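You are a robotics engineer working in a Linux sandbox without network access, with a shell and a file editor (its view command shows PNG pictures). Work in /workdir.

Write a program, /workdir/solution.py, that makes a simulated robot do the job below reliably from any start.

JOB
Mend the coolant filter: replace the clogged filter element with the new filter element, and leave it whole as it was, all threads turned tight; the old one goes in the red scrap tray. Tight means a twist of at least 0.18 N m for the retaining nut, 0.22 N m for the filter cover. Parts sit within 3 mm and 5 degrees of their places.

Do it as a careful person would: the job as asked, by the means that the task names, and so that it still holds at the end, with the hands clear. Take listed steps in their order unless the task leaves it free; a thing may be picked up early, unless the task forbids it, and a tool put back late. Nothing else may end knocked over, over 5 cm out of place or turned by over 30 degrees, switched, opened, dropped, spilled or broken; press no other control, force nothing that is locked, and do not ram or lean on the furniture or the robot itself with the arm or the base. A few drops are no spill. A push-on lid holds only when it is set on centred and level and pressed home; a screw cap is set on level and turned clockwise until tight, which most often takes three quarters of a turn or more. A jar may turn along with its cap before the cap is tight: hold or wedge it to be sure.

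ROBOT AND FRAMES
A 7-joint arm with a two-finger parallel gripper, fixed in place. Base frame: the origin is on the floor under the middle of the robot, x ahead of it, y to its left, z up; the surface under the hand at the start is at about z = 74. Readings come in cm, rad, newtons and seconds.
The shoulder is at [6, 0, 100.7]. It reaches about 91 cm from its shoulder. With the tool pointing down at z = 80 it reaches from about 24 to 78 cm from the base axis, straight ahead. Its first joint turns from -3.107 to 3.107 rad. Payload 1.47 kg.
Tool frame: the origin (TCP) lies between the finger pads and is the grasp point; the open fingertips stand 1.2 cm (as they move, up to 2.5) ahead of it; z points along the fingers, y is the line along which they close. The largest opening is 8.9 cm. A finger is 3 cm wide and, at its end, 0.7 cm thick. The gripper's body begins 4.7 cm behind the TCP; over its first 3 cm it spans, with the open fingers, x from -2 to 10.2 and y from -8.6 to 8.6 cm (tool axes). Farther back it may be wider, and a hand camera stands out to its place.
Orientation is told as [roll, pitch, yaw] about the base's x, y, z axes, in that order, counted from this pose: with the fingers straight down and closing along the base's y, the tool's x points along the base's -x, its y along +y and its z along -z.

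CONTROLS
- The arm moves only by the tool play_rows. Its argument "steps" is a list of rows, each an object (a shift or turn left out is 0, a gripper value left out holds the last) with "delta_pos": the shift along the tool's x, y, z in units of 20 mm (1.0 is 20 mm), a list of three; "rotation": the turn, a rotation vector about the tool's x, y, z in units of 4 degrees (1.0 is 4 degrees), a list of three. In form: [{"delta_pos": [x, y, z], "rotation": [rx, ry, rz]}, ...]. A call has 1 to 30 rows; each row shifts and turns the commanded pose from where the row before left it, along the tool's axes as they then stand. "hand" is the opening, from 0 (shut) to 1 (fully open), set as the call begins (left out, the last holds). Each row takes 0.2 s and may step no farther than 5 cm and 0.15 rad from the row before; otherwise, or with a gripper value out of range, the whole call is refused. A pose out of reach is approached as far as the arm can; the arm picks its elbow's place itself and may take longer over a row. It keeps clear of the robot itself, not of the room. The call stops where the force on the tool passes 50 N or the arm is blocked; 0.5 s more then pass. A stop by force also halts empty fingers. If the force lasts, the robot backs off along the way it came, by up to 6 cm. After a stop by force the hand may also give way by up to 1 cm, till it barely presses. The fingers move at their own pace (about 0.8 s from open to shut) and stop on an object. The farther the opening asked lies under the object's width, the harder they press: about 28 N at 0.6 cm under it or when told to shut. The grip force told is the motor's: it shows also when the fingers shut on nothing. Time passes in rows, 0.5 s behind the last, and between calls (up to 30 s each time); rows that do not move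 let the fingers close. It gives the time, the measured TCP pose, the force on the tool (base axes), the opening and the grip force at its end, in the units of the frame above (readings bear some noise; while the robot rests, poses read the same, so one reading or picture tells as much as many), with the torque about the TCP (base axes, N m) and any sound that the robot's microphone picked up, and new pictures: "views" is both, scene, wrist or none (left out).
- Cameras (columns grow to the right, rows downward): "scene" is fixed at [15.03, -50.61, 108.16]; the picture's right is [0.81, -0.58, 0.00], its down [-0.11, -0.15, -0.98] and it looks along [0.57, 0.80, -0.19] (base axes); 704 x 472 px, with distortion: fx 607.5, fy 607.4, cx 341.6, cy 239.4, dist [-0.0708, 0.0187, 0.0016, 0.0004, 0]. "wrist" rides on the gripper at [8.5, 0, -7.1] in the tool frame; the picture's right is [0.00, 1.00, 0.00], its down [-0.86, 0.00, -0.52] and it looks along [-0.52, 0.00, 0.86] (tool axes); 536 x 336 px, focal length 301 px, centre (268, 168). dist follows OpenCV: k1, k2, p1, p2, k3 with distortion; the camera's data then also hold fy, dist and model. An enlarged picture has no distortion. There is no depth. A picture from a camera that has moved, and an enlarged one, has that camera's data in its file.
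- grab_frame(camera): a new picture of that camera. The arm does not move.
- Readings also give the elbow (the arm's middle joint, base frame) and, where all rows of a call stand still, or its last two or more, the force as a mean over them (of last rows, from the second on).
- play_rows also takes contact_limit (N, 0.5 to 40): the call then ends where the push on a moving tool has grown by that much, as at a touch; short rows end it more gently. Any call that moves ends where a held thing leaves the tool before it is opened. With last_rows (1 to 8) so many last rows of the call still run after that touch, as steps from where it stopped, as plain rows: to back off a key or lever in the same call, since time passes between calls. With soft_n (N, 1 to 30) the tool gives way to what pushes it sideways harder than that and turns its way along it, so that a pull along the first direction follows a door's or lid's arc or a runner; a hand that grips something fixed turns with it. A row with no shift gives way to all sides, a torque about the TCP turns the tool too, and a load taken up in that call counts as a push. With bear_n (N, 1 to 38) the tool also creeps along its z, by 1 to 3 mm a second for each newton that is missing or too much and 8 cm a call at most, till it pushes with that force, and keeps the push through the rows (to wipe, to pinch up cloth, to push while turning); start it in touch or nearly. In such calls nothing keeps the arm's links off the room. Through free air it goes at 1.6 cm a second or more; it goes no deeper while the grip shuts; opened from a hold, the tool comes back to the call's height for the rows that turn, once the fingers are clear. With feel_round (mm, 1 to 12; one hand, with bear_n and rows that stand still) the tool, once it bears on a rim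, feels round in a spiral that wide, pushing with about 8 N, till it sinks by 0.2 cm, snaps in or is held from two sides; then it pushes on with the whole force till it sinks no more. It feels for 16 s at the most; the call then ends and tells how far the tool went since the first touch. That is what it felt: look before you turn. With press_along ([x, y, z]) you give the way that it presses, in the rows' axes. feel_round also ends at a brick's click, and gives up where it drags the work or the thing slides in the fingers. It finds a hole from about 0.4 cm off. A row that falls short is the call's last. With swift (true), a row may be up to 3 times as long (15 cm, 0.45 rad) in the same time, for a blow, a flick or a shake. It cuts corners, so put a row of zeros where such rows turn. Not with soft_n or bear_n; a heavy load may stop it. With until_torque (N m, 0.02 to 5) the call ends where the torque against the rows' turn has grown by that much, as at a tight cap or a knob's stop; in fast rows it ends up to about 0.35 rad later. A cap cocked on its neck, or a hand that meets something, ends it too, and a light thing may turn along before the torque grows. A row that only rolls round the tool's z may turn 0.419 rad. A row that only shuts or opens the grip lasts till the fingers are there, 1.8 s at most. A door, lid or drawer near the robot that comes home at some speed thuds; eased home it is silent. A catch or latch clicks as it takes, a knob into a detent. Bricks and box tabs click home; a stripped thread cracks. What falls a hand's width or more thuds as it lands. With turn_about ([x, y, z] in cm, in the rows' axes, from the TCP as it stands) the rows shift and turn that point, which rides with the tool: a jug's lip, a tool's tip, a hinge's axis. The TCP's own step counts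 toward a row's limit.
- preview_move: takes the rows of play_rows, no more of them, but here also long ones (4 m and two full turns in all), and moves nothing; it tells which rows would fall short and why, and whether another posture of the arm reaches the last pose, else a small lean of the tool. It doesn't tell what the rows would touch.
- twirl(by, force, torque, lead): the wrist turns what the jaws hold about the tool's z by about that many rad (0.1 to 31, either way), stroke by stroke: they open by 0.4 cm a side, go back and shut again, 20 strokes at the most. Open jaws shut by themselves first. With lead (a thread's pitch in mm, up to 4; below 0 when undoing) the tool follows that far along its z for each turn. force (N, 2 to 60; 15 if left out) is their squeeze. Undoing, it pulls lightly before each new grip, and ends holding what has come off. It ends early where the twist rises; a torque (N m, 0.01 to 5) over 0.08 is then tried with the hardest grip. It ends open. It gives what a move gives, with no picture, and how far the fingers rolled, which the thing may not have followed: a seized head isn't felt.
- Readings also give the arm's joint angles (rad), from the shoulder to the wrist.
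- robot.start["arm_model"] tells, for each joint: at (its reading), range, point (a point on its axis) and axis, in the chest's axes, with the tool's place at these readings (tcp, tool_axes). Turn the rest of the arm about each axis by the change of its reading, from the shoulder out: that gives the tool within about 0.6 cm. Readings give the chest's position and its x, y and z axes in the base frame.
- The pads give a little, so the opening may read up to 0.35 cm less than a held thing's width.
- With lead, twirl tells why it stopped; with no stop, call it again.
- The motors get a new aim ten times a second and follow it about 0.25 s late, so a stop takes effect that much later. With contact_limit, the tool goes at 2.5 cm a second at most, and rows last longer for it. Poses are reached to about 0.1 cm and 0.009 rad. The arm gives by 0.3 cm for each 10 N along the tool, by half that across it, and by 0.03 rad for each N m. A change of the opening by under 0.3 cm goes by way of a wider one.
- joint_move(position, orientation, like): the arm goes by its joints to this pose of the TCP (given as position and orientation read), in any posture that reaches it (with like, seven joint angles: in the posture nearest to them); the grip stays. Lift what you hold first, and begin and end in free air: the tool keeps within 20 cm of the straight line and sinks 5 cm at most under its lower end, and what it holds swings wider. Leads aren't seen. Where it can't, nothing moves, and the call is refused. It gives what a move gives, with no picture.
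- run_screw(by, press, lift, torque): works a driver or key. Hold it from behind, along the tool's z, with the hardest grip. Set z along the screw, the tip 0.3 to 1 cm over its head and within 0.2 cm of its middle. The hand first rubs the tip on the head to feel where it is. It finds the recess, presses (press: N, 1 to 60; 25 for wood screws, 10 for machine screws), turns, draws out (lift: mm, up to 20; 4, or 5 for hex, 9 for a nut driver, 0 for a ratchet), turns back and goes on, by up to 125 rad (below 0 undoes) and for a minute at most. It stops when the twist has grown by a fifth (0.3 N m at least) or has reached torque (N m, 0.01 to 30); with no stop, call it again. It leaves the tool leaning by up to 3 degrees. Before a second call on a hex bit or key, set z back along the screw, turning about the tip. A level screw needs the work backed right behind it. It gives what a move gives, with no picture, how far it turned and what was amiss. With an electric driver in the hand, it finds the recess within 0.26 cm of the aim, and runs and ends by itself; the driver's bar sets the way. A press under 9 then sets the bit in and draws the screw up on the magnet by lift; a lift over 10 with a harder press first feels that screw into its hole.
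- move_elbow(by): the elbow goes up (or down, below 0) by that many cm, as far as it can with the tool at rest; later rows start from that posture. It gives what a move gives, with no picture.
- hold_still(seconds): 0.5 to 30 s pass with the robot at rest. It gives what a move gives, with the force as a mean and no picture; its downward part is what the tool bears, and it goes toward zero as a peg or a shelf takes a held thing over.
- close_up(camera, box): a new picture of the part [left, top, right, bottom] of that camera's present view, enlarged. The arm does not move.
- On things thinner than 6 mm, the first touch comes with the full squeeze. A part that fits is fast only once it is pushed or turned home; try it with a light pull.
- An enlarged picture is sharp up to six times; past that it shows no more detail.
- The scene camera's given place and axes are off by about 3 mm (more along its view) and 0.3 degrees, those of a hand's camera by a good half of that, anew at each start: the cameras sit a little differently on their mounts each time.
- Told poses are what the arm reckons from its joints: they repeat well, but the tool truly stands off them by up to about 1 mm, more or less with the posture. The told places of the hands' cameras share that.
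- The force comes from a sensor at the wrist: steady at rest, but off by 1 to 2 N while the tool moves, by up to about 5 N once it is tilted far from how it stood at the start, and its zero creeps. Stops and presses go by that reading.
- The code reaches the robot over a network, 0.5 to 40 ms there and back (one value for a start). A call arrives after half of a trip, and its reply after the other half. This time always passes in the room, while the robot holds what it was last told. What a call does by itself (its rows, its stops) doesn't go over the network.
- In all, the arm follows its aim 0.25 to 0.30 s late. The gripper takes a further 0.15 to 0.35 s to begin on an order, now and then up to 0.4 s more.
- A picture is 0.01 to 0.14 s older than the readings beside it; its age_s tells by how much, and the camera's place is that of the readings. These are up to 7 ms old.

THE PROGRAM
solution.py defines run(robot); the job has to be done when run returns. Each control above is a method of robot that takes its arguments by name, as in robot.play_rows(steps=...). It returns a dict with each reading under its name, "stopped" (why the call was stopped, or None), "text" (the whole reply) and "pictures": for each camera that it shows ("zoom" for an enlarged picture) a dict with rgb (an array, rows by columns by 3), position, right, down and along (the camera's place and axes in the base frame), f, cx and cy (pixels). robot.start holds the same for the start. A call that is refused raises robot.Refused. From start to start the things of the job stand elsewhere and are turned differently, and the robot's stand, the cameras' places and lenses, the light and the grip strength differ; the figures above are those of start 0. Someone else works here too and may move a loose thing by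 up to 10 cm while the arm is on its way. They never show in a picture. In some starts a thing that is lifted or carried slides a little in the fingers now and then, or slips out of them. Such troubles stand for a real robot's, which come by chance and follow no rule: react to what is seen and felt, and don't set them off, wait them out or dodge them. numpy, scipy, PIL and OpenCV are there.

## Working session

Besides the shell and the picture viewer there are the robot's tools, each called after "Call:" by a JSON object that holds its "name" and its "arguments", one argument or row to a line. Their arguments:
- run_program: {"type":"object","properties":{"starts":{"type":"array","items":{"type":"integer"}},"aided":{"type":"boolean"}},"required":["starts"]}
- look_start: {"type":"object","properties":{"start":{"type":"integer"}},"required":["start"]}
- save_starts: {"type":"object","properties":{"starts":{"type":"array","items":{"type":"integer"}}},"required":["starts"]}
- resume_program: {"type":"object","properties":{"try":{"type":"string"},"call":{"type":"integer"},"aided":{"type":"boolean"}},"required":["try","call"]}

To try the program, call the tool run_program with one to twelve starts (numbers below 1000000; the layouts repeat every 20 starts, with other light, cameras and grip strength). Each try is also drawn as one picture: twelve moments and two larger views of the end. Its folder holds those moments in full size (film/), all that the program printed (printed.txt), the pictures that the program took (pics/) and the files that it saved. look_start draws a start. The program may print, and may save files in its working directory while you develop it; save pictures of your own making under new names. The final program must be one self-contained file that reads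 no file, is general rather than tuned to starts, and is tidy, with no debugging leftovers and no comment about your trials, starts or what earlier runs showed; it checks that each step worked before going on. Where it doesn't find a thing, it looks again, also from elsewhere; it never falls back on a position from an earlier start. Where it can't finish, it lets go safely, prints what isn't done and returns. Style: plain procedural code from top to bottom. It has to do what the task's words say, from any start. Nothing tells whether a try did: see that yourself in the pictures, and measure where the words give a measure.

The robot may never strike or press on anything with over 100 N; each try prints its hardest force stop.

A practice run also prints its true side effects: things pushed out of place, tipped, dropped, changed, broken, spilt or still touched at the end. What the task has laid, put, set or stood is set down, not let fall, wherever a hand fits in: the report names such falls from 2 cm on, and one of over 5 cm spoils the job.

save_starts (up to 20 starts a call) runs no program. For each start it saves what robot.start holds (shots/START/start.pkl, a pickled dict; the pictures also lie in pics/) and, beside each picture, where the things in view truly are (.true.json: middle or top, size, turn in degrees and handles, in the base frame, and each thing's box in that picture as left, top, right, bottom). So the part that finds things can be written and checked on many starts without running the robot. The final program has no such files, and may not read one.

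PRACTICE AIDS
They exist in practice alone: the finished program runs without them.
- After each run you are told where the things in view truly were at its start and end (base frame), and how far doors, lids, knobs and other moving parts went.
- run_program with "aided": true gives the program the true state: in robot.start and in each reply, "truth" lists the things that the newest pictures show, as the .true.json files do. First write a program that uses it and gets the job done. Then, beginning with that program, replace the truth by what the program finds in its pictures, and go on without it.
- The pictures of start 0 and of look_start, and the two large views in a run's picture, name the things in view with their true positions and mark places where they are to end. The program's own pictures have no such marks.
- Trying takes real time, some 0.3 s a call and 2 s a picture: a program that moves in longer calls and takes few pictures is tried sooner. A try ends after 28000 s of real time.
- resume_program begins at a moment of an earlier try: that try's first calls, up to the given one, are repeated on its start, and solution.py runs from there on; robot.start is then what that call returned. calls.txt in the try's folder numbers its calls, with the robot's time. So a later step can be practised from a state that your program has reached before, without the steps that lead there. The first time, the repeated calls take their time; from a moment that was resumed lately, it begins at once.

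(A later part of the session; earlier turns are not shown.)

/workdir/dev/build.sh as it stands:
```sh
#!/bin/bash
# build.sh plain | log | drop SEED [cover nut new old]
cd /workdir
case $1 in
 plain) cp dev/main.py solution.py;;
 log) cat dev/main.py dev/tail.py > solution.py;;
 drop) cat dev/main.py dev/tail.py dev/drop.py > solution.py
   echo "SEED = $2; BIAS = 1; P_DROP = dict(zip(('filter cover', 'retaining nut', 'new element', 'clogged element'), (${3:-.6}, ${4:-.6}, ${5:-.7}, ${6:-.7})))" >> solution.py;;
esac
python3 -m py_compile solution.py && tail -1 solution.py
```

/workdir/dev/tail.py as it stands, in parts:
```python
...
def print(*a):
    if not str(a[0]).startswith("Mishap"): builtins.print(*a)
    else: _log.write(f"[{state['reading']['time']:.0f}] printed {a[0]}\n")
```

```bash
cd /workdir; dev/build.sh plain >/dev/null; for d in runs/038_start*; do echo "== $d"; grep -B1 "pull_tight" $d/log.txt | grep -v '^--' | awk '/play/{for(i=1;i<=NF;i++) if($i=="Tz") t=$(i+1)} /pull_tight/{print "   ",$1,$3,$4,$NF,"Tz",t}'; grep MISHAP $d/log.txt; done; paste <(awk '{print $1,$2,$4}' runs/037_start104/calls.txt) <(awk '{print $1,$2,$4}' runs/038_start104/calls.txt) | awk '{d=$2-$5; if (d-p>0.5||p-d>0.5) print $0, d; p=d}'
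```

```text
== runs/038_start104
    [442] retaining nut True Tz 0.35
    [550] filter cover True Tz 0.33
== runs/038_start110
    [436] retaining nut True Tz 0.4
    [541] filter cover True Tz 0.36
== runs/038_start111
    [432] retaining nut True Tz 0.36
    [543] filter cover True Tz 0.36
== runs/038_start112
    [436] retaining nut True Tz 0.37
    [544] filter cover True Tz 0.37
== runs/038_start113
    [620] retaining nut True Tz 0.35
    [734] filter cover True Tz 0.4
[334] MISHAP the retaining nut slipped out of the fingers
[379] MISHAP the retaining nut slipped out of the fingers
== runs/038_start114
    [442] retaining nut True Tz 0.33
    [550] filter cover True Tz 0.35
== runs/038_start115
    [463] retaining nut True Tz 0.34
    [572] filter cover True Tz 0.36
== runs/038_start116
    [432] retaining nut True Tz 0.37
    [549] filter cover True Tz 0.36
== runs/038_start117
    [437] retaining nut True Tz 0.36
    [550] filter cover True Tz 0.38
== runs/038_start118
    [438] retaining nut True Tz 0.32
    [538] filter cover True Tz 0.35
== runs/038_start119
    [441] retaining nut True Tz 0.37
    [552] filter cover True Tz 0.35
39 65.7 play_rows	39 65.7 play_rows 0
70 132.1 play_rows	70 131.0 play_rows 1.1
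76 141.1 play_rows	76 137.8 play_rows 3.3
77 142.4 play_rows	77 140.3 play_rows 2.1
78 145.5 play_rows	78 141.6 play_rows 3.9
79 146.9 play_rows	79 144.8 play_rows 2.1
80 150.1 play_rows	80 145.9 play_rows 4.2
81 150.8 play_rows	81 149.1 play_rows 1.7
84 155.9 play_rows	84 151.7 play_rows 4.2
85 157.2 play_rows	85 154.9 play_rows 2.3
86 160.4 play_rows	86 156.2 play_rows 4.2
87 161.1 play_rows	87 159.4 play_rows 1.7
89 163.2 play_rows	89 160.9 play_rows 2.3
90 166.4 play_rows	90 162.2 play_rows 4.2
91 167.8 play_rows	91 165.4 play_rows 2.4
92 170.9 play_rows	92 166.6 play_rows 4.3
93 171.7 play_rows	93 169.7 play_rows 2
96 176.7 play_rows	96 172.4 play_rows 4.3
97 178.1 play_rows	97 175.5 play_rows 2.6
98 181.3 play_rows	98 176.9 play_rows 4.4
99 182.0 play_rows	99 180.0 play_rows 2
102 187.1 play_rows	102 182.7 play_rows 4.4
103 188.2 play_rows	103 185.8 play_rows 2.4
104 191.4 play_rows	104 187.2 play_rows 4.2
105 192.1 play_rows	105 190.4 play_rows 1.7
108 197.4 play_rows	108 193.0 play_rows 4.4
109 198.8 play_rows	109 196.2 play_rows 2.6
110 201.9 play_rows	110 197.5 play_rows 4.4
111 202.7 play_rows	111 200.7 play_rows 2
114 207.7 play_rows	114 204.0 play_rows 3.7
115 209.5 play_rows	115 207.1 play_rows 2.4
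116 212.6 play_rows	116 208.5 play_rows 4.1
117 213.4 play_rows	117 211.6 play_rows 1.8
119 215.3 play_rows	119 213.1 play_rows 2.2
120 218.6 play_rows	120 214.3 play_rows 4.3
121 219.8 play_rows	121 217.4 play_rows 2.4
122 223.0 play_rows	122 218.8 play_rows 4.2
123 223.7 play_rows	123 221.9 play_rows 1.8
124 225.1 play_rows	124 222.7 play_rows 2.4
125 227.7 play_rows	125 224.1 play_rows 3.6
126 228.5 play_rows	126 226.7 play_rows 1.8
127 232.5 play_rows	127 227.4 play_rows 5.1
128 233.7 play_rows	128 231.3 play_rows 2.4
130 234.8 grab_frame	130 233.8 play_rows 1
131 236.1 play_rows	131 233.8 grab_frame 2.3
132 238.5 play_rows	132 234.9 play_rows 3.6
133 239.3 play_rows	133 237.3 play_rows 2
134 241.8 play_rows	134 238.1 play_rows 3.7
135 243.1 play_rows	135 240.6 play_rows 2.5
137 245.8 play_rows	137 242.6 play_rows 3.2
138 250.5 play_rows	138 244.0 play_rows 6.5
139 254.2 play_rows	139 248.7 play_rows 5.5
140 254.2 grab_frame	140 252.5 play_rows 1.7
141 256.2 play_rows	141 252.6 grab_frame 3.6
142 256.9 play_rows	142 254.4 play_rows 2.5
143 260.9 play_rows	143 255.1 play_rows 5.8
144 262.1 play_rows	144 259.4 play_rows 2.7
146 263.3 grab_frame	146 261.9 play_rows 1.4
147 264.7 play_rows	147 261.9 grab_frame 2.8
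148 268.7 play_rows	148 263.3 play_rows 5.4
149 269.4 play_rows	149 267.1 play_rows 2.3
150 269.5 grab_frame	150 267.9 play_rows 1.6
151 270.4 play_rows	151 267.9 grab_frame 2.5
152 273.1 play_rows	152 268.8 play_rows 4.3
153 273.2 grab_frame	153 271.6 play_rows 1.6
154 274.1 play_rows	154 271.6 grab_frame 2.5
155 276.3 play_rows	155 272.5 play_rows 3.8
156 276.3 grab_frame	156 274.7 play_rows 1.6
157 282.5 play_rows	157 274.7 grab_frame 7.8
158 284.2 play_rows	158 277.0 play_rows 7.2
159 286.8 play_rows	159 278.7 play_rows 8.1
160 286.9 grab_frame	160 281.5 play_rows 5.4
161 293.4 play_rows	161 281.5 grab_frame 11.9
162 297.7 play_rows	162 288.0 play_rows 9.7
163 299.0 play_rows	163 292.4 play_rows 6.6
166 308.1 play_rows	166 296.3 play_rows 11.8
167 309.4 play_rows	167 302.8 play_rows 6.6
171 317.2 play_rows	171 308.7 play_rows 8.5
172 317.2 grab_frame	172 312.0 play_rows 5.2
173 318.1 play_rows	173 312.0 grab_frame 6.1
174 321.7 play_rows	174 312.9 play_rows 8.8
175 321.7 grab_frame	175 316.5 play_rows 5.2
176 322.6 play_rows	176 316.5 grab_frame 6.1
178 324.0 grab_frame	178 318.7 play_rows 5.3
179 325.5 play_rows	179 318.8 grab_frame 6.7
181 329.8 play_rows	181 322.3 play_rows 7.5
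182 329.8 grab_frame	182 325.1 play_rows 4.7
183 330.7 play_rows	183 325.1 grab_frame 5.6
184 334.3 play_rows	184 326.0 play_rows 8.3
185 335.1 play_rows	185 329.5 play_rows 5.6
186 341.6 play_rows	186 330.2 play_rows 11.4
187 342.4 play_rows	187 336.8 play_rows 5.6
193 349.7 play_rows	193 341.7 play_rows 8
194 351.1 play_rows	194 344.9 play_rows 6.2
195 358.4 play_rows	195 346.2 play_rows 12.2
196 359.8 play_rows	196 353.2 play_rows 6.6
197 362.9 play_rows	197 354.3 play_rows 8.6
198 364.1 play_rows	198 357.6 play_rows 6.5
199 370.6 play_rows	199 358.9 play_rows 11.7
200 371.8 play_rows	200 365.5 play_rows 6.3
201 374.9 play_rows	201 366.7 play_rows 8.2
202 376.3 play_rows	202 369.8 play_rows 6.5
203 384.9 play_rows	203 371.2 play_rows 13.7
204 386.0 play_rows	204 378.1 play_rows 7.9
205 389.2 play_rows	205 379.3 play_rows 9.9
206 390.5 play_rows	206 382.4 play_rows 8.1
207 399.9 play_rows	207 383.8 play_rows 16.1
208 401.2 play_rows	208 391.9 play_rows 9.3
209 404.4 play_rows	209 393.3 play_rows 11.1
210 405.7 play_rows	210 396.4 play_rows 9.3
211 412.7 play_rows	211 397.6 play_rows 15.1
212 413.9 play_rows	212 404.2 play_rows 9.7
213 417.0 play_rows	213 405.3 play_rows 11.7
214 418.4 play_rows	214 408.5 play_rows 9.9
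215 427.3 play_rows	215 409.8 play_rows 17.5
216 428.5 play_rows	216 416.4 play_rows 12.1
217 431.6 play_rows	217 417.5 play_rows 14.1
218 433.0 play_rows	218 420.7 play_rows 12.3
219 439.0 play_rows	219 422.1 play_rows 16.9
220 440.1 play_rows	220 426.5 play_rows 13.6
222 442.2 play_rows	222 428.4 play_rows 13.8
224 443.8 play_rows	224 430.6 play_rows 13.2
233 454.6 play_rows	233 437.3 play_rows 17.3
235 457.4 play_rows	235 438.9 play_rows 18.5
237 462.2 joint_move	237 440.4 play_rows 21.8
238 464.4 play_rows	238 441.2 play_rows 23.2
240 465.2 grab_frame	240 443.1 play_rows 22.1
242 469.1 play_rows	242 445.0 play_rows 24.1
243 469.1 grab_frame	243 449.0 play_rows 20.1
244 472.2 play_rows	244 449.9 play_rows 22.3
245 473.1 play_rows	245 451.7 play_rows 21.4
247 475.2 play_rows	247 457.0 joint_move 18.2
248 475.2 grab_frame	248 459.2 play_rows 16
250 479.1 play_rows	250 460.0 grab_frame 19.1
251 479.1 grab_frame	251 460.9 play_rows 18.2
252 480.0 play_rows	252 463.8 play_rows 16.2
253 482.0 play_rows	253 463.8 grab_frame 18.2
254 482.0 grab_frame	254 464.8 play_rows 17.2
256 485.9 play_rows	256 466.7 grab_frame 19.2
257 489.7 play_rows	257 469.0 play_rows 20.7
258 489.7 grab_frame	258 470.7 play_rows 19
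259 490.6 play_rows	259 473.7 play_rows 16.9
260 497.2 play_rows	260 473.8 grab_frame 23.4
261 502.0 play_rows	261 474.7 play_rows 27.3
262 502.8 play_rows	262 481.2 play_rows 21.6
263 511.7 play_rows	263 485.6 play_rows 26.1
265 513.2 play_rows	265 495.3 play_rows 17.9
270 519.9 play_rows	270 499.6 play_rows 20.3
271 521.8 play_rows	271 500.4 play_rows 21.4
272 531.6 play_rows	272 503.6 play_rows 28
274 536.1 play_rows	274 516.8 play_rows 19.3
275 538.0 play_rows	275 518.1 play_rows 19.9
276 546.9 play_rows	276 521.3 play_rows 25.6
277 548.3 play_rows	277 523.2 play_rows 25.1
278 551.4 play_rows	278 529.7 play_rows 21.7
279 553.3 play_rows	279 530.9 play_rows 22.4
280 561.1 play_rows	280 534.0 play_rows 27.1
281 562.3 play_rows	281 535.9 play_rows 26.4
282 563.0 play_rows	282 542.6 play_rows 20.4
284 565.7 play_rows	284 544.5 play_rows 21.2
286 567.2 play_rows	286 547.1 play_rows 20.1
```

```bash
cd /workdir; tail -26 runs/037_start104/calls.txt | tr '\n' ';'; echo; grep -n "Tz" runs/038_start104/log.txt | tail -32 | cut -c1-150; echo; grep -A28 -B22 "pull_tight retaining" runs/038_start118/log.txt | head -40 | cut -c1-150
```

```text
275 538.0 s play_rows;276 546.9 s play_rows;277 548.3 s play_rows;278 551.4 s play_rows;279 553.3 s play_rows;280 561.1 s play_rows;281 562.3 s play_rows;282 563.0 s play_rows;283 563.8 s play_rows;284 565.7 s play_rows;285 566.4 s play_rows;286 567.2 s play_rows;287 567.9 s play_rows;288 568.7 s play_rows;289 569.4 s play_rows;290 570.2 s play_rows;291 571.5 s play_rows;292 572.5 s play_rows;293 574.0 s play_rows;294 578.4 s play_rows;295 579.3 s play_rows;296 580.7 s play_rows;297 582.2 s play_rows;298 583.0 s play_rows;299 583.9 s play_rows;300 585.5 s play_rows;
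348:[499]      play 0 {'hand': 0.8089887640449437} -> 57.04 0.04 88.86 F 0.1 1.0 -0.2 Tz 0.0 op 7.17 j [ 0.3   0.23 -0.32  2.    0.09  0.92  2.41]  
349:[500]      play 2 {'contact_limit': 5} -> 57.04 0.13 88.3 F 0.4 0.7 -0.3 Tz -0.01 op 7.17 j [ 0.3   0.24 -0.32  2.01  0.1   0.91  2.41]  
350:[500]      play 0 {'hand': 0.8089887640449437} -> 56.99 0.09 88.28 F -0.1 0.9 -0.5 Tz 0.01 op 7.17 j [ 0.3   0.24 -0.32  2.01  0.1   0.91  2.41]  
351:[504]      play 13  -> 56.91 0.1 88.29 F -0.5 1.0 -0.6 Tz 0.02 op 7.17 j [-0.19  0.23  0.2   2.02 -0.06  0.9  -2.39]  
352:[505]      play 0 {'hand': 0.0} -> 56.97 0.15 88.35 F -1.5 2.8 2.2 Tz -0.03 op 5.85 j [-0.19  0.23  0.2   2.02 -0.06  0.9  -2.39]  
354:[517]      play 30 {'until_torque': 0.1} -> 56.99 0.05 88.2 F -0.2 -0.3 2.6 Tz 0.05 op 5.85 j [ 0.29  0.24 -0.31  2.01  0.09  0.9   2.5 ]  
355:[518]      play 0 {'hand': 0.8089887640449437} -> 56.97 0.05 88.08 F -0.2 0.9 -0.6 Tz 0.0 op 7.25 j [ 0.29  0.24 -0.31  2.02  0.1   0.9   2.5 ]  
356:[521]      play 13  -> 57.01 0.07 88.13 F -0.2 1.1 -0.6 Tz 0.01 op 7.25 j [-0.21  0.23  0.22  2.02 -0.06  0.9  -2.39]  
357:[523]      play 0 {'hand': 0.0} -> 57.02 0.11 88.14 F 3.1 1.2 -0.6 Tz 0.03 op 5.85 j [-0.21  0.23  0.22  2.02 -0.06  0.9  -2.39]  
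359:[530]      play 30 {'until_torque': 0.1} -> 57.03 0.1 88.0 F 0.1 1.2 -0.5 Tz 0.02 op 5.85 j [ 0.28  0.24 -0.29  2.01  0.09  0.9   2.5 ]  
360:[531]      play 0 {'hand': 0.8089887640449437} -> 57.03 0.1 88.0 F -0.2 0.6 -0.6 Tz 0.0 op 7.2 j [ 0.28  0.24 -0.29  2.01  0.09  0.9   2.5 ]  
361:[534]      play 13  -> 56.95 0.07 87.97 F -0.4 0.5 -0.2 Tz 0.01 op 7.2 j [-0.22  0.23  0.24  2.02 -0.07  0.89 -2.38]  
362:[536]      play 0 {'hand': 0.0} -> 57.0 0.15 88.03 F -0.5 1.2 2.0 Tz 0.01 op 5.77 j [-0.22  0.23  0.24  2.02 -0.07  0.89 -2.38]  
364:[543]      play 30 {'until_torque': 0.1} -> 57.07 0.04 87.93 F 0.8 1.3 0.2 Tz -0.2 op 5.77 j [ 0.12  0.24 -0.13  2.01  0.04  0.9   1.07] stopped i
365:[544]      play 0 {'hand': 0.8089887640449437} -> 57.06 0.04 87.93 F 0.0 0.8 -0.2 Tz 0.0 op 7.17 j [ 0.12  0.24 -0.13  2.01  0.04  0.9   1.06]  
366:[544]      play 1  -> 56.95 0.13 87.93 F 0.0 0.7 -0.7 Tz 0.0 op 7.17 j [ 0.13  0.23 -0.13  2.02  0.04  0.9   1.06]  
367:[545]      play 1  -> 56.96 0.05 87.93 F -0.1 0.9 -0.5 Tz -0.01 op 7.17 j [ 0.12  0.23 -0.13  2.01  0.04  0.9   1.07]  
368:[547]      play 0 {'hand': 0.0} -> 57.04 0.05 87.96 F 2.4 1.1 0.5 Tz 0.0 op 5.77 j [ 0.12  0.23 -0.13  2.01  0.04  0.9   1.07]  
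370:[548]      play 1  -> 57.04 0.05 87.96 F 2.6 0.9 0.6 Tz 0.22 op 5.77 j [ 0.13  0.23 -0.13  2.01  0.04  0.9   1.1 ]  
371:[549]      play 1  -> 57.04 0.05 87.95 F 2.7 0.7 0.4 Tz 0.26 op 5.77 j [ 0.13  0.23 -0.14  2.01  0.04  0.9   1.14]  
372:[549]      play 1  -> 57.04 0.05 87.95 F 2.7 1.0 0.6 Tz 0.28 op 5.77 j [ 0.14  0.23 -0.14  2.01  0.04  0.9   1.18]  
373:[550]      play 1  -> 57.03 0.05 87.95 F 3.3 1.5 -0.7 Tz 0.33 op 5.77 j [ 0.14  0.23 -0.15  2.01  0.04  0.9   1.22]  
375:[552]      play 0 {'hand': 0.8764044943820224} -> 56.99 0.02 87.91 F -0.2 0.8 -0.6 Tz 0.01 op 7.76 j [ 0.14  0.23 -0.15  2.02  0.04  0.89  1.22]  
376:[552]      play 2  -> 57.0 0.04 93.05 F 0.1 0.8 -0.9 Tz -0.01 op 7.76 j [ 0.14  0.17 -0.15  1.95  0.03  1.03  1.23]  
377:[554]      play 0 {'hand': 0.1797752808988764} -> 56.99 0.04 92.98 F -0.1 0.7 -0.5 Tz 0.0 op 1.6 j [ 0.14  0.17 -0.15  1.95  0.03  1.03  1.23]  
378:[558]      play 28 {'contact_limit': 2} -> 57.0 0.06 91.56 F 0.0 0.7 0.3 Tz 0.0 op 1.6 j [ 0.14  0.18 -0.15  1.97  0.03  0.99  1.23] stopped in ro
379:[559]      play 2  -> 57.0 0.07 94.95 F -0.1 0.7 -0.9 Tz 0.01 op 1.6 j [ 0.14  0.15 -0.15  1.92  0.03  1.08  1.24]  
382:[560]      play 0 {'hand': 0.4044943820224719} -> 57.0 0.07 94.94 F -0.3 0.7 -0.6 Tz 0.01 op 3.61 j [ 0.14  0.15 -0.15  1.92  0.03  1.08  1.24]  
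383:[562]      play 5  -> 56.97 0.07 99.01 F -0.1 0.6 -0.9 Tz -0.01 op 3.61 j [ 0.14  0.12 -0.15  1.83  0.02  1.19  1.24]  
384:[563]      play 1  -> 56.96 0.07 98.97 F -0.3 0.8 -0.7 Tz 0.0 op 3.61 j [ 0.14  0.12 -0.15  1.83  0.02  1.19  1.24]  
385:[564]      play 2  -> 57.02 0.09 103.95 F 0.1 0.7 -0.8 Tz 0.0 op 3.61 j [ 0.14  0.1  -0.15  1.71  0.02  1.33  1.24]  
386:[565]      play 0 {'hand': 1.0} -> 57.01 0.1 104.01 F 0.1 0.8 -0.2 Tz 0.01 op 8.88 j [ 0.14  0.1  -0.15  1.71  0.02  1.33  1.24]  

[408]      play 30 {'until_torque': 0.1} -> 56.93 5.03 88.25 F 0.0 -0.4 0.4 Tz -0.03 op 2.62 j [ 0.39  0.24 -0.31  2.    0.09  0.91  2.51]  
[409]      play 0 {'hand': 0.46067415730337075} -> 56.93 5.02 88.24 F -0.2 -0.8 0.3 Tz -0.02 op 4.03 j [ 0.39  0.24 -0.31  2.    0.09  0.91  2.51]  
[412]      play 13  -> 56.91 5.05 88.28 F -0.1 -1.0 0.3 Tz -0.02 op 4.03 j [-0.12  0.24  0.24  2.   -0.07  0.91 -2.39]  
[414]      play 0 {'hand': 0.0} -> 56.91 5.06 88.26 F 0.1 -0.2 0.3 Tz 0.0 op 2.7 j [-0.12  0.24  0.23  2.   -0.07  0.91 -2.38]  
[414]   close_on 2.7 = True
[420]      play 30 {'until_torque': 0.1} -> 56.92 4.99 88.16 F 0.0 -0.7 0.4 Tz -0.03 op 2.7 j [ 0.42  0.25 -0.34  2.    0.1   0.91  2.5 ]  
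[421]      play 0 {'hand': 0.46067415730337075} -> 56.91 5.0 88.14 F -0.2 -0.4 0.1 Tz -0.02 op 4.1 j [ 0.42  0.25 -0.34  2.    0.1   0.91  2.5 ]  
[424]      play 13  -> 56.88 5.09 88.09 F 0.0 -1.0 -0.2 Tz -0.02 op 4.1 j [-0.1   0.24  0.22  2.01 -0.07  0.9  -2.39]  
[426]      play 0 {'hand': 0.0} -> 56.87 5.08 88.08 F -0.6 -1.1 0.2 Tz -0.04 op 2.62 j [-0.1   0.24  0.21  2.01 -0.07  0.9  -2.38]  
[426]   close_on 2.7 = True
[430]      play 30 {'until_torque': 0.1} -> 56.95 5.01 88.02 F -0.3 -0.3 0.3 Tz -0.11 op 2.58 j [ 0.17  0.24 -0.07  2.01  0.02  0.9   0.4 ] stopped in
[431]      play 0 {'hand': 0.46067415730337075} -> 56.95 5.01 88.02 F -0.3 -0.5 0.0 Tz -0.03 op 4.03 j [ 0.17  0.24 -0.07  2.01  0.02  0.9   0.4 ]  
[432]      play 1  -> 56.95 5.01 88.03 F -0.2 -0.6 0.0 Tz -0.03 op 4.03 j [ 0.17  0.24 -0.07  2.01  0.02  0.9   0.4 ]  
[432]      play 1  -> 56.95 5.01 88.03 F -0.2 -0.5 0.1 Tz -0.03 op 4.03 j [ 0.17  0.24 -0.07  2.01  0.02  0.9   0.4 ]  
[434]      play 0 {'hand': 0.0} -> 56.85 5.05 88.03 F -1.1 -1.7 0.3 Tz -0.02 op 2.58 j [ 0.17  0.23 -0.07  2.01  0.02  0.9   0.4 ]  
[434]   close_on 2.7 = True
[434]      play 1  -> 56.85 5.05 88.03 F -0.9 -1.2 0.2 Tz 0.12 op 2.58 j [ 0.17  0.23 -0.08  2.01  0.02  0.9   0.43]  
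[435]      play 1  -> 56.85 5.05 88.03 F -0.4 -0.8 0.0 Tz 0.13 op 2.58 j [ 0.18  0.23 -0.08  2.01  0.02  0.9   0.47]  
[436]      play 1  -> 56.86 5.06 88.03 F -0.3 -0.7 0.1 Tz 0.18 op 2.58 j [ 0.18  0.24 -0.08  2.01  0.02  0.9   0.51]  
[437]      play 1  -> 56.86 5.06 88.03 F -0.3 -1.3 0.0 Tz 0.24 op 2.58 j [ 0.18  0.24 -0.09  2.01  0.02  0.9   0.55]  
[437]      play 1  -> 56.85 5.07 88.03 F -0.1 -1.2 0.2 Tz 0.25 op 2.58 j [ 0.19  0.24 -0.09  2.01  0.02  0.9   0.58]  
[438]      play 1  -> 56.85 5.07 88.03 F -1.2 -0.9 0.7 Tz 0.32 op 2.58 j [ 0.19  0.24 -0.1   2.01  0.03  0.9   0.62]  
[438]   pull_tight retaining nut = True
[439]      play 0 {'hand': 0.5280898876404494} -> 56.85 5.07 88.03 F -0.2 -0.7 0.2 Tz -0.02 op 4.64 j [ 0.19  0.24 -0.1   2.01  0.03  0.9   0.63]  
[440]      play 1  -> 56.88 5.05 90.96 F -0.2 -0.6 0.2 Tz -0.03 op 4.64 j [ 0.19  0.2  -0.1   1.97  0.02  0.98  0.63]  
[441]      play 0 {'hand': 0.1797752808988764} -> 56.87 5.06 90.97 F -0.3 -0.5 0.1 Tz -0.03 op 1.56 j [ 0.19  0.2  -0.1   1.97  0.02  0.98  0.64]  
[445]      play 27 {'contact_limit': 2} -> 56.97 5.07 89.43 F 0.0 -0.8 0.8 Tz -0.03 op 1.56 j [ 0.19  0.22 -0.1   1.99  0.02  0.94  0.63] stopped in r
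[446]      play 2  -> 56.83 5.03 92.82 F -0.7 -0.5 -0.3 Tz -0.02 op 1.56 j [ 0.19  0.17 -0.1   1.95  0.02  1.02  0.63]  
[446]   feel_top 13.0 = 12.99
[446] > screw_on filter cover
[446] > bring_over_post filter cover
[446]   choose_grip filter cover 0 = (2.3,0,5.8,8.2)
[448]      play 0 {'hand': 0.9213483146067415} -> 56.89 5.04 92.92 F -0.4 -0.9 -0.1 Tz -0.03 op 8.21 j [ 0.19  0.17 -0.1   1.94  0.02  1.03  0.63]  
[449]      play 1  -> 56.88 5.03 93.01 F -0.3 -0.6 -0.2 Tz -0.02 op 8.21 j [ 0.19  0.17 -0.1   1.94  0.02  1.03  0.63]  
[453]      play J [56.93  5.04 93.03] -> 56.88 5.07 93.01 F -0.2 -0.6 0.0 Tz -0.02 op 8.21 j [-0.04  0.18  0.15  1.94 -0.03  1.03 -2.47]  
[455]      play 8  -> 63.93 -11.8 93.0 F -0.1 -0.6 0.3 Tz -0.05 op 8.21 j [-0.22  0.44  0.02  1.57 -0.01  1.13 -2.5 ]  
[456]      play 1 {'contact_limit': 5} -> 63.91 -11.84 92.77 F -0.4 -0.8 0.0 Tz -0.03 op 8.21 j [-0.22  0.44  0.02  1.57 -0.01  1.13 -2.5 ]  
[456]   fit_near v22 filter cover [ 63.89 -11.84  79.38] [0. 0. 1.] = (0.68,[ 63.93 -11.98  79.38],[0. 0. 1.])
[456]   spot v22 filter cover = 0.74
[457]      play 1  -> 63.88 -12.0 92.78 F -0.4 -0.7 -0.1 Tz -0.02 op 8.21 j [-0.22  0.44  0.02  1.57 -0.01  1.13 -2.5 ]  
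```

```bash
cd /workdir; cat > solution.py <<'E'
def run(robot):
    r = robot.start
    print("at the last tightening step:", r["ft_torque"], r["joint angles"][6], r["opening"])
    for k in range(8):
        r = robot.play_rows(steps=[{"rotation": [0, 0, 0.57]}])
        print(k, r["ft_torque"][2], r["joint angles"][6], r["opening"])
    r = robot.play_rows(steps=[{}], hand=1.0)
    print("open", r["ft_torque"][2])
E
```

```text
(no output)
```

Call:
{"name": "resume_program", "arguments": {
  "try": "037_start104",
  "call": 290
}}

```text
start 104: the program ran to its end; ended at 580 s after 9 calls; force stops 0; side effects: none; picture: runs/039_start104/film.png
truly, at the start (base frame, cm): filter element middle [44.1, -5.6, 77.6], turned -171.0 degrees; retaining nut middle [57.0, 0.0, 86.1], turned -90.0 degrees; filter cover middle [57.0, 0.0, 83.5], turned -90.0 degrees; clogged filter element middle [57.0, 0.0, 81.6], turned -90.0 degrees; red scrap tray top [58.0, 28.0, 74.4], turned -90.0 degrees
truly, at the end (base frame, cm): filter element middle [57.0, 0.0, 81.6], turned -163.0 degrees; retaining nut middle [57.0, 0.0, 86.1], turned 19.0 degrees; filter cover middle [57.0, 0.0, 83.5], turned -9.0 degrees; clogged filter element middle [58.2, 27.9, 78.0], turned -58.0 degrees; red scrap tray top [58.0, 28.0, 74.4], turned -90.0 degrees; leaflet middle [84.7, 5.2, 87.3], turned -98.0 degrees; scrap tray middle [58.0, 28.0, 75.7], turned -90.0 degrees
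at the last tightening step: [-0.08, -0.06, 0.37] 1.248 5.85
0 0.38 1.288 5.85
1 0.4 1.33 5.85
2 0.4 1.363 5.85
3 0.89 1.388 5.85
4 0.71 1.431 5.8
5 0.83 1.468 5.77
6 1.11 1.501 5.77
7 1.29 1.531 5.77
open 0.0
```

```bash
cd /workdir; cat > solution.py <<'E'
def run(robot):
    out = []
    for k in range(26):
        r = robot.play_rows(steps=[{"rotation": [0, 0, -0.25]}])
        out.append((r["ft_torque"][2], r["joint angles"][6]))
    print(out)
    r = robot.play_rows(steps=[{}], hand=1.0)
    print("open", r["ft_torque"][2])
E
```

```text
(no output)
```

Call:
{"name": "resume_program", "arguments": {
  "try": "037_start104",
  "call": 290
}}

```text
start 104: the program ran to its end; ended at 591 s after 27 calls; force stops 0; side effects: none; picture: runs/040_start104/film.png
truly, at the start (base frame, cm): filter element middle [44.1, -5.6, 77.6], turned -171.0 degrees; retaining nut middle [57.0, 0.0, 86.1], turned -90.0 degrees; filter cover middle [57.0, 0.0, 83.5], turned -90.0 degrees; clogged filter element middle [57.0, 0.0, 81.6], turned -90.0 degrees; red scrap tray top [58.0, 28.0, 74.4], turned -90.0 degrees
truly, at the end (base frame, cm): filter element middle [57.0, 0.0, 81.6], turned -163.0 degrees; retaining nut middle [57.0, 0.0, 86.1], turned 19.0 degrees; filter cover middle [57.0, 0.0, 83.5], turned 24.0 degrees; clogged filter element middle [58.2, 27.9, 78.0], turned -58.0 degrees; red scrap tray top [58.0, 28.0, 74.4], turned -90.0 degrees; leaflet middle [84.7, 5.2, 87.3], turned -98.0 degrees; scrap tray middle [58.0, 28.0, 75.7], turned -90.0 degrees
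[(0.04, 1.248), (-0.36, 1.243), (-0.34, 1.216), (-0.32, 1.201), (-0.27, 1.182), (-0.29, 1.171), (-0.25, 1.152), (-0.26, 1.134), (-0.24, 1.115), (-0.24, 1.101), (-0.21, 1.08), (-0.19, 1.065), (-0.18, 1.044), (-0.15, 1.03), (-0.15, 1.007), (-0.13, 0.993), (-0.11, 0.974), (-0.09, 0.96), (-0.08, 0.939), (-0.06, 0.923), (-0.05, 0.908), (-0.05, 0.892), (-0.04, 0.873), (-0.05, 0.853), (-0.03, 0.836), (-0.05, 0.822)]
open -0.01
```

```bash
cd /workdir; dev/build.sh plain; cmp solution.py dev/final_037.py && echo "same as run 037"
```

```text
        print(f"The hand could not be withdrawn: {trouble}.")
same as run 037
```

Call:
{"name": "run_program", "arguments": {
  "starts": [1210,2311,3412,4513,5614,6715,7816,8917,9018,10119,11200,12301],
  "aided": false
}}

```text
start 1210: the program ran to its end; ended at 568 s after 292 calls; force stops 0; side effects: none; picture: runs/041_start1210/film.png
truly, at the start (base frame, cm): filter element middle [59.9, 46.3, 77.6], turned 161.0 degrees; retaining nut middle [50.9, 43.8, 86.1], turned -45.0 degrees; filter cover middle [50.9, 43.8, 83.5], turned -45.0 degrees; clogged filter element middle [50.9, 43.8, 81.6], turned -45.0 degrees; red scrap tray top [31.8, 64.3, 74.4], turned -45.0 degrees
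truly, at the end (base frame, cm): filter element middle [51.0, 43.9, 81.6], turned 164.0 degrees; retaining nut middle [50.9, 43.8, 86.1], turned 72.0 degrees; filter cover middle [50.9, 43.8, 83.5], turned 31.0 degrees; clogged filter element middle [32.2, 64.4, 78.0], turned -21.0 degrees; red scrap tray top [31.8, 64.3, 74.4], turned -45.0 degrees; leaflet middle [77.9, 55.7, 87.3], turned -54.0 degrees; scrap tray middle [31.8, 64.3, 75.7], turned -45.0 degrees

start 2311: the program ran to its end; ended at 559 s after 299 calls; force stops 0; side effects: none; picture: runs/041_start2311/film.png
truly, at the start (base frame, cm): filter element middle [51.5, -19.7, 77.6], turned 113.0 degrees; retaining nut middle [57.0, 5.0, 86.1], turned -90.0 degrees; filter cover middle [57.0, 5.0, 83.5], turned -90.0 degrees; clogged filter element middle [57.0, 5.0, 81.6], turned -90.0 degrees
truly, at the end (base frame, cm): filter element middle [57.0, 5.1, 81.6], turned 141.0 degrees; retaining nut middle [57.0, 5.0, 86.1], turned 35.0 degrees; filter cover middle [57.0, 5.0, 83.5], turned -14.0 degrees; clogged filter element middle [58.4, 32.9, 78.0], turned -63.0 degrees; red scrap tray top [58.0, 33.0, 74.4], turned -90.0 degrees; leaflet middle [81.0, 12.0, 87.3], turned -81.0 degrees; scrap tray middle [58.0, 33.0, 75.7], turned -90.0 degrees

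start 3412: the program ran to its end; ended at 562 s after 292 calls; force stops 0; side effects: none; picture: runs/041_start3412/film.png
truly, at the start (base frame, cm): filter element middle [65.0, 4.1, 77.6], turned 43.0 degrees; retaining nut middle [57.0, 10.0, 86.1], turned -90.0 degrees; filter cover middle [57.0, 10.0, 83.5], turned -90.0 degrees; clogged filter element middle [57.0, 10.0, 81.6], turned -90.0 degrees; red scrap tray top [58.0, 38.0, 74.4], turned -90.0 degrees
truly, at the end (base frame, cm): filter element middle [57.0, 10.1, 81.6], turned 50.0 degrees; retaining nut middle [57.0, 10.0, 86.1], turned 32.0 degrees; filter cover middle [57.0, 10.0, 83.5], turned -16.0 degrees; clogged filter element middle [58.2, 37.9, 78.0], turned -66.0 degrees; red scrap tray top [58.0, 38.0, 74.4], turned -90.0 degrees; leaflet middle [86.6, 18.3, 87.3], turned -83.0 degrees; scrap tray middle [58.0, 38.0, 75.7], turned -90.0 degrees

start 4513: the program ran to its end; ended at 587 s after 309 calls; force stops 0; side effects: none; picture: runs/041_start4513/film.png
truly, at the start (base frame, cm): filter element middle [47.3, 24.8, 77.6], turned 84.0 degrees; retaining nut middle [54.4, 40.3, 86.1], turned -45.0 degrees; filter cover middle [54.4, 40.3, 83.5], turned -45.0 degrees; clogged filter element middle [54.4, 40.3, 81.6], turned -45.0 degrees; red scrap tray top [35.4, 60.8, 74.4], turned -45.0 degrees
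truly, at the end (base frame, cm): filter element middle [54.4, 40.3, 81.6], turned 101.0 degrees; retaining nut middle [54.4, 40.3, 86.1], turned 60.0 degrees; filter cover middle [54.4, 40.3, 83.5], turned 29.0 degrees; clogged filter element middle [35.4, 60.9, 78.0], turned -19.0 degrees; red scrap tray top [35.4, 60.8, 74.4], turned -45.0 degrees; leaflet middle [70.6, 56.8, 87.3], turned -38.0 degrees; scrap tray middle [35.4, 60.8, 75.7], turned -45.0 degrees

start 5614: the program ran to its end; ended at 558 s after 298 calls; force stops 0; side effects: none; picture: runs/041_start5614/film.png
truly, at the start (base frame, cm): filter element middle [60.5, -12.8, 77.6], turned 23.0 degrees; retaining nut middle [62.0, 0.0, 86.1], turned -90.0 degrees; filter cover middle [62.0, 0.0, 83.5], turned -90.0 degrees; clogged filter element middle [62.0, 0.0, 81.6], turned -90.0 degrees
truly, at the end (base frame, cm): filter element middle [62.0, 0.0, 81.6], turned 37.0 degrees; retaining nut middle [62.0, 0.0, 86.1], turned 25.0 degrees; filter cover middle [62.0, 0.0, 83.5], turned -17.0 degrees; clogged filter element middle [63.3, 27.8, 78.0], turned -64.0 degrees; red scrap tray top [63.0, 28.0, 74.4], turned -90.0 degrees; leaflet middle [88.9, -2.3, 87.3], turned -80.0 degrees; scrap tray middle [63.0, 28.0, 75.7], turned -90.0 degrees

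start 6715: the program ran to its end; ended at 650 s after 342 calls; force stops 0; side effects: none; picture: runs/041_start6715/film.png
truly, at the start (base frame, cm): filter element middle [60.2, -26.6, 77.6], turned -107.0 degrees; retaining nut middle [62.0, -5.0, 86.1], turned -90.0 degrees; filter cover middle [62.0, -5.0, 83.5], turned -90.0 degrees; clogged filter element middle [62.0, -5.0, 81.6], turned -90.0 degrees; red scrap tray top [63.0, 23.0, 74.4], turned -90.0 degrees
truly, at the end (base frame, cm): filter element middle [62.0, -4.9, 81.6], turned -87.0 degrees; retaining nut middle [62.0, -5.0, 86.1], turned 20.0 degrees; filter cover middle [62.0, -5.0, 83.5], turned -105.0 degrees; clogged filter element middle [63.3, 22.9, 78.0], turned -63.0 degrees; red scrap tray top [63.0, 23.0, 74.4], turned -90.0 degrees; leaflet middle [84.9, 7.1, 87.3], turned -91.0 degrees; scrap tray middle [63.0, 23.0, 75.7], turned -90.0 degrees
Mishap: the filter cover slipped out of the fingers.
Mishap: the arm was held up.
Mishap: the retaining nut slipped out of the fingers.

start 7816: the program ran to its end; ended at 545 s after 289 calls; force stops 0; side effects: none; picture: runs/041_start7816/film.png
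truly, at the start (base frame, cm): filter element middle [48.5, -8.1, 77.6], turned -86.0 degrees; retaining nut middle [57.0, 0.0, 86.1], turned -90.0 degrees; filter cover middle [57.0, 0.0, 83.5], turned -90.0 degrees; clogged filter element middle [57.0, 0.0, 81.6], turned -90.0 degrees; red scrap tray top [58.0, 28.0, 74.4], turned -90.0 degrees
truly, at the end (base frame, cm): filter element middle [57.0, 0.0, 81.6], turned -75.0 degrees; retaining nut middle [57.0, 0.0, 86.1], turned 23.0 degrees; filter cover middle [57.0, 0.0, 83.5], turned -19.0 degrees; clogged filter element middle [58.1, 27.9, 78.0], turned -62.0 degrees; red scrap tray top [58.0, 28.0, 74.4], turned -90.0 degrees; leaflet middle [78.1, -12.4, 87.3], turned -71.0 degrees; scrap tray middle [58.0, 28.0, 75.7], turned -90.0 degrees

start 8917: the program ran to its end; ended at 548 s after 293 calls; force stops 0; side effects: none; picture: runs/041_start8917/film.png
truly, at the start (base frame, cm): filter element middle [48.5, -11.0, 77.6], turned 91.0 degrees; retaining nut middle [62.0, 0.0, 86.1], turned -90.0 degrees; filter cover middle [62.0, 0.0, 83.5], turned -90.0 degrees; clogged filter element middle [62.0, 0.0, 81.6], turned -90.0 degrees; red scrap tray top [63.0, 28.0, 74.4], turned -90.0 degrees
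truly, at the end (base frame, cm): filter element middle [62.0, 0.0, 81.6], turned 105.0 degrees; retaining nut middle [62.0, 0.0, 86.1], turned 27.0 degrees; filter cover middle [62.0, 0.0, 83.5], turned -15.0 degrees; clogged filter element middle [63.1, 27.9, 78.0], turned -64.0 degrees; red scrap tray top [63.0, 28.0, 74.4], turned -90.0 degrees; leaflet middle [89.5, -10.4, 87.3], turned -81.0 degrees; scrap tray middle [63.0, 28.0, 75.7], turned -90.0 degrees

start 9018: the program ran to its end; ended at 552 s after 291 calls; force stops 0; side effects: none; picture: runs/041_start9018/film.png
truly, at the start (base frame, cm): filter element middle [49.5, -13.1, 77.6], turned 25.0 degrees; retaining nut middle [57.0, 5.0, 86.1], turned -90.0 degrees; filter cover middle [57.0, 5.0, 83.5], turned -90.0 degrees; clogged filter element middle [57.0, 5.0, 81.6], turned -90.0 degrees; red scrap tray top [58.0, 33.0, 74.4], turned -90.0 degrees; scrap tray middle [58.0, 33.0, 75.7], turned -90.0 degrees
truly, at the end (base frame, cm): filter element middle [57.0, 5.0, 81.6], turned 47.0 degrees; retaining nut middle [57.0, 5.0, 86.1], turned 22.0 degrees; filter cover middle [57.0, 5.0, 83.5], turned -15.0 degrees; clogged filter element middle [58.2, 32.9, 78.0], turned -64.0 degrees; red scrap tray top [58.0, 33.0, 74.4], turned -90.0 degrees; leaflet middle [85.3, -3.7, 87.3], turned -88.0 degrees; scrap tray middle [58.0, 33.0, 75.7], turned -90.0 degrees

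start 10119: the program ran to its end; ended at 553 s after 294 calls; force stops 0; side effects: none; picture: runs/041_start10119/film.png
truly, at the start (base frame, cm): filter element middle [71.6, -8.6, 77.6], turned 18.0 degrees; retaining nut middle [62.0, -5.0, 86.1], turned -90.0 degrees; filter cover middle [62.0, -5.0, 83.5], turned -90.0 degrees; clogged filter element middle [62.0, -5.0, 81.6], turned -90.0 degrees; red scrap tray top [63.0, 23.0, 74.4], turned -90.0 degrees; scrap tray middle [63.0, 23.0, 75.7], turned -90.0 degrees
truly, at the end (base frame, cm): filter element middle [62.0, -5.0, 81.6], turned 20.0 degrees; retaining nut middle [62.0, -5.0, 86.1], turned 16.0 degrees; filter cover middle [62.0, -5.0, 83.5], turned -12.0 degrees; clogged filter element middle [63.3, 22.7, 78.0], turned -58.0 degrees; red scrap tray top [63.0, 23.0, 74.4], turned -90.0 degrees; leaflet middle [85.7, -16.2, 87.3], turned -90.0 degrees; scrap tray middle [63.0, 23.0, 75.7], turned -90.0 degrees

start 11200: the program ran to its end; ended at 560 s after 301 calls; force stops 0; side effects: none; picture: runs/041_start11200/film.png
truly, at the start (base frame, cm): filter element middle [67.7, -5.9, 77.6], turned -109.0 degrees; retaining nut middle [62.0, 5.0, 86.1], turned -90.0 degrees; filter cover middle [62.0, 5.0, 83.5], turned -90.0 degrees; clogged filter element middle [62.0, 5.0, 81.6], turned -90.0 degrees; red scrap tray top [63.0, 33.0, 74.4], turned -90.0 degrees; scrap tray middle [63.0, 33.0, 75.7], turned -90.0 degrees
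truly, at the end (base frame, cm): filter element middle [62.0, 5.0, 81.6], turned -99.0 degrees; retaining nut middle [62.0, 5.0, 86.1], turned 27.0 degrees; filter cover middle [62.0, 5.0, 83.5], turned -16.0 degrees; clogged filter element middle [63.3, 32.9, 78.0], turned -65.0 degrees; red scrap tray top [63.0, 33.0, 74.4], turned -90.0 degrees; leaflet middle [91.2, 7.8, 87.3], turned -92.0 degrees; scrap tray middle [63.0, 33.0, 75.7], turned -90.0 degrees

start 12301: the program ran to its end; ended at 620 s after 331 calls; force stops 0; side effects: none; picture: runs/041_start12301/film.png
truly, at the start (base frame, cm): filter element middle [45.5, -13.7, 77.6], turned -73.0 degrees; retaining nut middle [57.0, 5.0, 86.1], turned -90.0 degrees; filter cover middle [57.0, 5.0, 83.5], turned -90.0 degrees; clogged filter element middle [57.0, 5.0, 81.6], turned -90.0 degrees; red scrap tray top [58.0, 33.0, 74.4], turned -90.0 degrees; scrap tray middle [58.0, 33.0, 75.7], turned -90.0 degrees
truly, at the end (base frame, cm): filter element middle [57.0, 5.0, 81.6], turned -50.0 degrees; retaining nut middle [57.0, 5.0, 86.1], turned 26.0 degrees; filter cover middle [57.0, 5.0, 83.5], turned -17.0 degrees; clogged filter element middle [58.2, 32.9, 78.0], turned -63.0 degrees; red scrap tray top [58.0, 33.0, 74.4], turned -90.0 degrees; leaflet middle [83.4, 1.3, 87.3], turned -103.0 degrees; scrap tray middle [58.0, 33.0, 75.7], turned -90.0 degrees
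Mishap: the new element slipped out of the fingers.
```

View /workdir/runs/041_start6715/film.png

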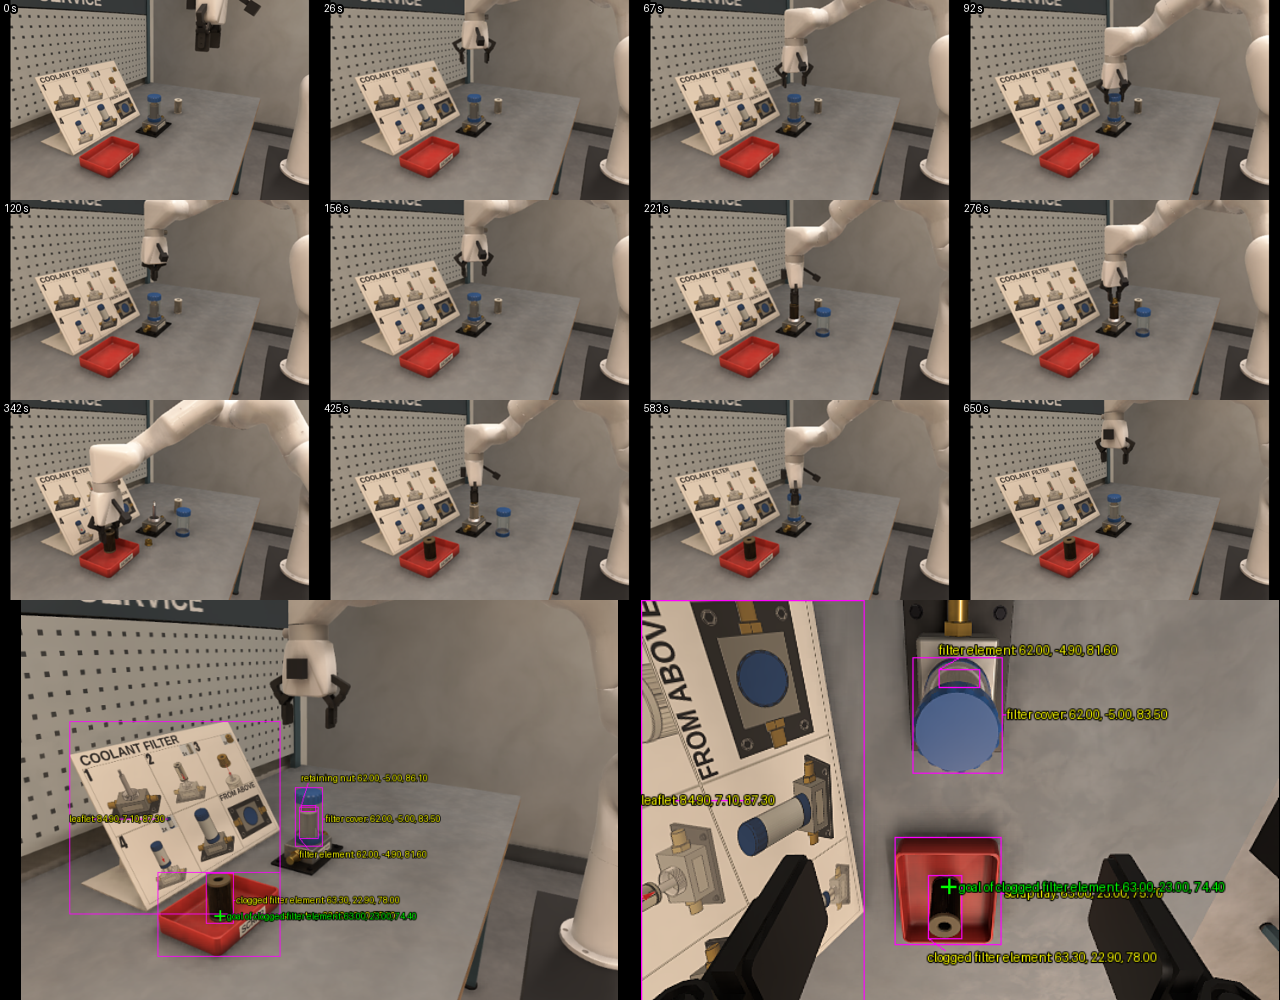

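```bash
cd /workdir; sed -n 52,125p runs/041_start6715/calls.txt | awk '{printf "%s %s %s; ", $1,$2,substr($4,1,5)}'; echo; ls runs/041_start6715/pics | grep png | tr '\n' ' '; cat dev/resume.sh
```

```text
52 94.0 play_; 53 95.1 play_; 54 98.3 play_; 55 100.3 play_; 56 103.4 play_; 57 104.2 play_; 58 105.0 play_; 59 106.1 play_; 60 109.3 play_; 61 111.2 play_; 62 114.4 play_; 63 115.3 play_; 64 120.0 play_; 65 121.1 play_; 66 122.1 play_; 67 122.9 play_; 68 124.4 play_; 69 126.0 play_; 70 126.0 grab_; 71 128.5 play_; 72 129.9 play_; 73 134.8 play_; 74 137.6 play_; 75 138.9 play_; 76 142.1 play_; 77 143.8 play_; 78 145.3 play_; 79 146.4 play_; 80 149.2 play_; 81 150.0 play_; 82 151.3 play_; 83 156.1 joint; 84 156.9 play_; 85 159.9 play_; 86 162.6 play_; 87 164.2 play_; 88 167.4 play_; 89 169.1 play_; 90 172.3 play_; 91 173.1 play_; 92 177.4 play_; 93 180.1 play_; 94 180.8 play_; 95 184.9 play_; 96 186.3 play_; 97 187.4 play_; 98 187.5 grab_; 99 188.9 play_; 100 190.8 play_; 101 193.3 play_; 102 194.3 play_; 103 197.4 play_; 104 198.8 play_; 105 202.8 play_; 106 203.5 play_; 107 204.3 play_; 108 206.3 play_; 109 209.4 play_; 110 210.6 play_; 111 213.8 play_; 112 214.6 play_; 113 215.3 play_; 114 216.5 play_; 115 219.7 play_; 116 221.0 play_; 117 224.2 play_; 118 224.9 play_; 119 225.7 play_; 120 226.9 play_; 121 230.1 play_; 122 231.4 play_; 123 234.6 play_; 124 235.3 play_; 125 236.1 play_; 
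000_scene.png 000_wrist.png 004_wrist.png 008_wrist.png 012_wrist.png 017_wrist.png 022_wrist.png 026_wrist.png 032_wrist.png 038_wrist.png 088_wrist.png 123_wrist.png 188_wrist.png 206_wrist.png 219_wrist.png 226_wrist.png 230_wrist.png 234_wrist.png 237_wrist.png 241_wrist.png 254_wrist.png 258_wrist.png 261_wrist.png 265_wrist.png 333_wrist.png 336_wrist.png 339_wrist.png 344_wrist.png #!/bin/bash
# resume.sh RUN 'python statements'  : build for resume_program, with the survey's result of that run
cd /workdir; cat dev/main.py dev/tail.py > solution.py
cat >> solution.py <<PY

import base64
def run(robot):
    st = pickle.loads(base64.b64decode("$(base64 -w0 runs/$1/state.pkl)"))
    places.update(st.pop("places"))
    state.update(st, robot=robot, reading=robot.start, held=None, tilt=0.0, random=np.random.default_rng(0))
    state["position"], state["axes"] = measured()
    plate = places["filter"][1]
    state["rearward"] = level(bearing(plate * np.sign(np.cross(plate, state["post"])[2])) + np.pi / 2)
    $2
PY
python3 -m py_compile solution.py && echo built
```

```bash
cd /workdir; cat > solution.py <<'E'
def run(robot):
    print(robot.start["text"])
E
```

```text
(no output)
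```

Call:
{"name": "resume_program", "arguments": {
  "try": "041_start6715",
  "call": 77
}}

```text
start 6715: the program ran to its end; ended at 144 s after 0 calls; force stops 0; side effects: filter cover is still touched; picture: runs/042_start6715/film.png
truly, at the start (base frame, cm): filter element middle [60.2, -26.6, 77.6], turned -107.0 degrees; retaining nut middle [62.0, -5.0, 86.1], turned -90.0 degrees; filter cover middle [62.0, -5.0, 83.5], turned -90.0 degrees; clogged filter element middle [62.0, -5.0, 81.6], turned -90.0 degrees; red scrap tray top [63.0, 23.0, 74.4], turned -90.0 degrees
truly, at the end (base frame, cm): filter element middle [60.2, -26.6, 77.6], turned -107.0 degrees; retaining nut middle [62.0, -5.0, 86.1], turned -90.0 degrees; filter cover middle [62.0, -5.0, 84.1], turned -26.0 degrees; clogged filter element middle [62.0, -5.0, 81.6], turned -90.0 degrees; red scrap tray top [63.0, 23.0, 74.4], turned -90.0 degrees; leaflet middle [84.9, 7.1, 87.3], turned -91.0 degrees; scrap tray middle [63.0, 23.0, 75.7], turned -90.0 degrees
time: 143.8
position: [62.03, -4.96, 88.43]
orientation: [0.0, -0.002, 0.609]
force: [2.0, -1.6, -0.5]
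mean force: [1.27, -0.89, -0.44]
ft_torque: [0.01, 0.03, 0.03]
opening: 5.8
gripper_force: 28.1
joint angles: [0.354, 0.433, -0.511, 1.775, 0.25, 0.997, 2.278]
elbow: [22.29, 3.29, 125.41]
joints allow a turn about the tool's z of: [1.222, -5.585]
chest position: [-0.01, -0.01, 100.7]
chest axes: [[1.0, 0.0, -0.0001], [0.0, 1.0, 0.0], [0.0001, 0.0, 1.0]]
```

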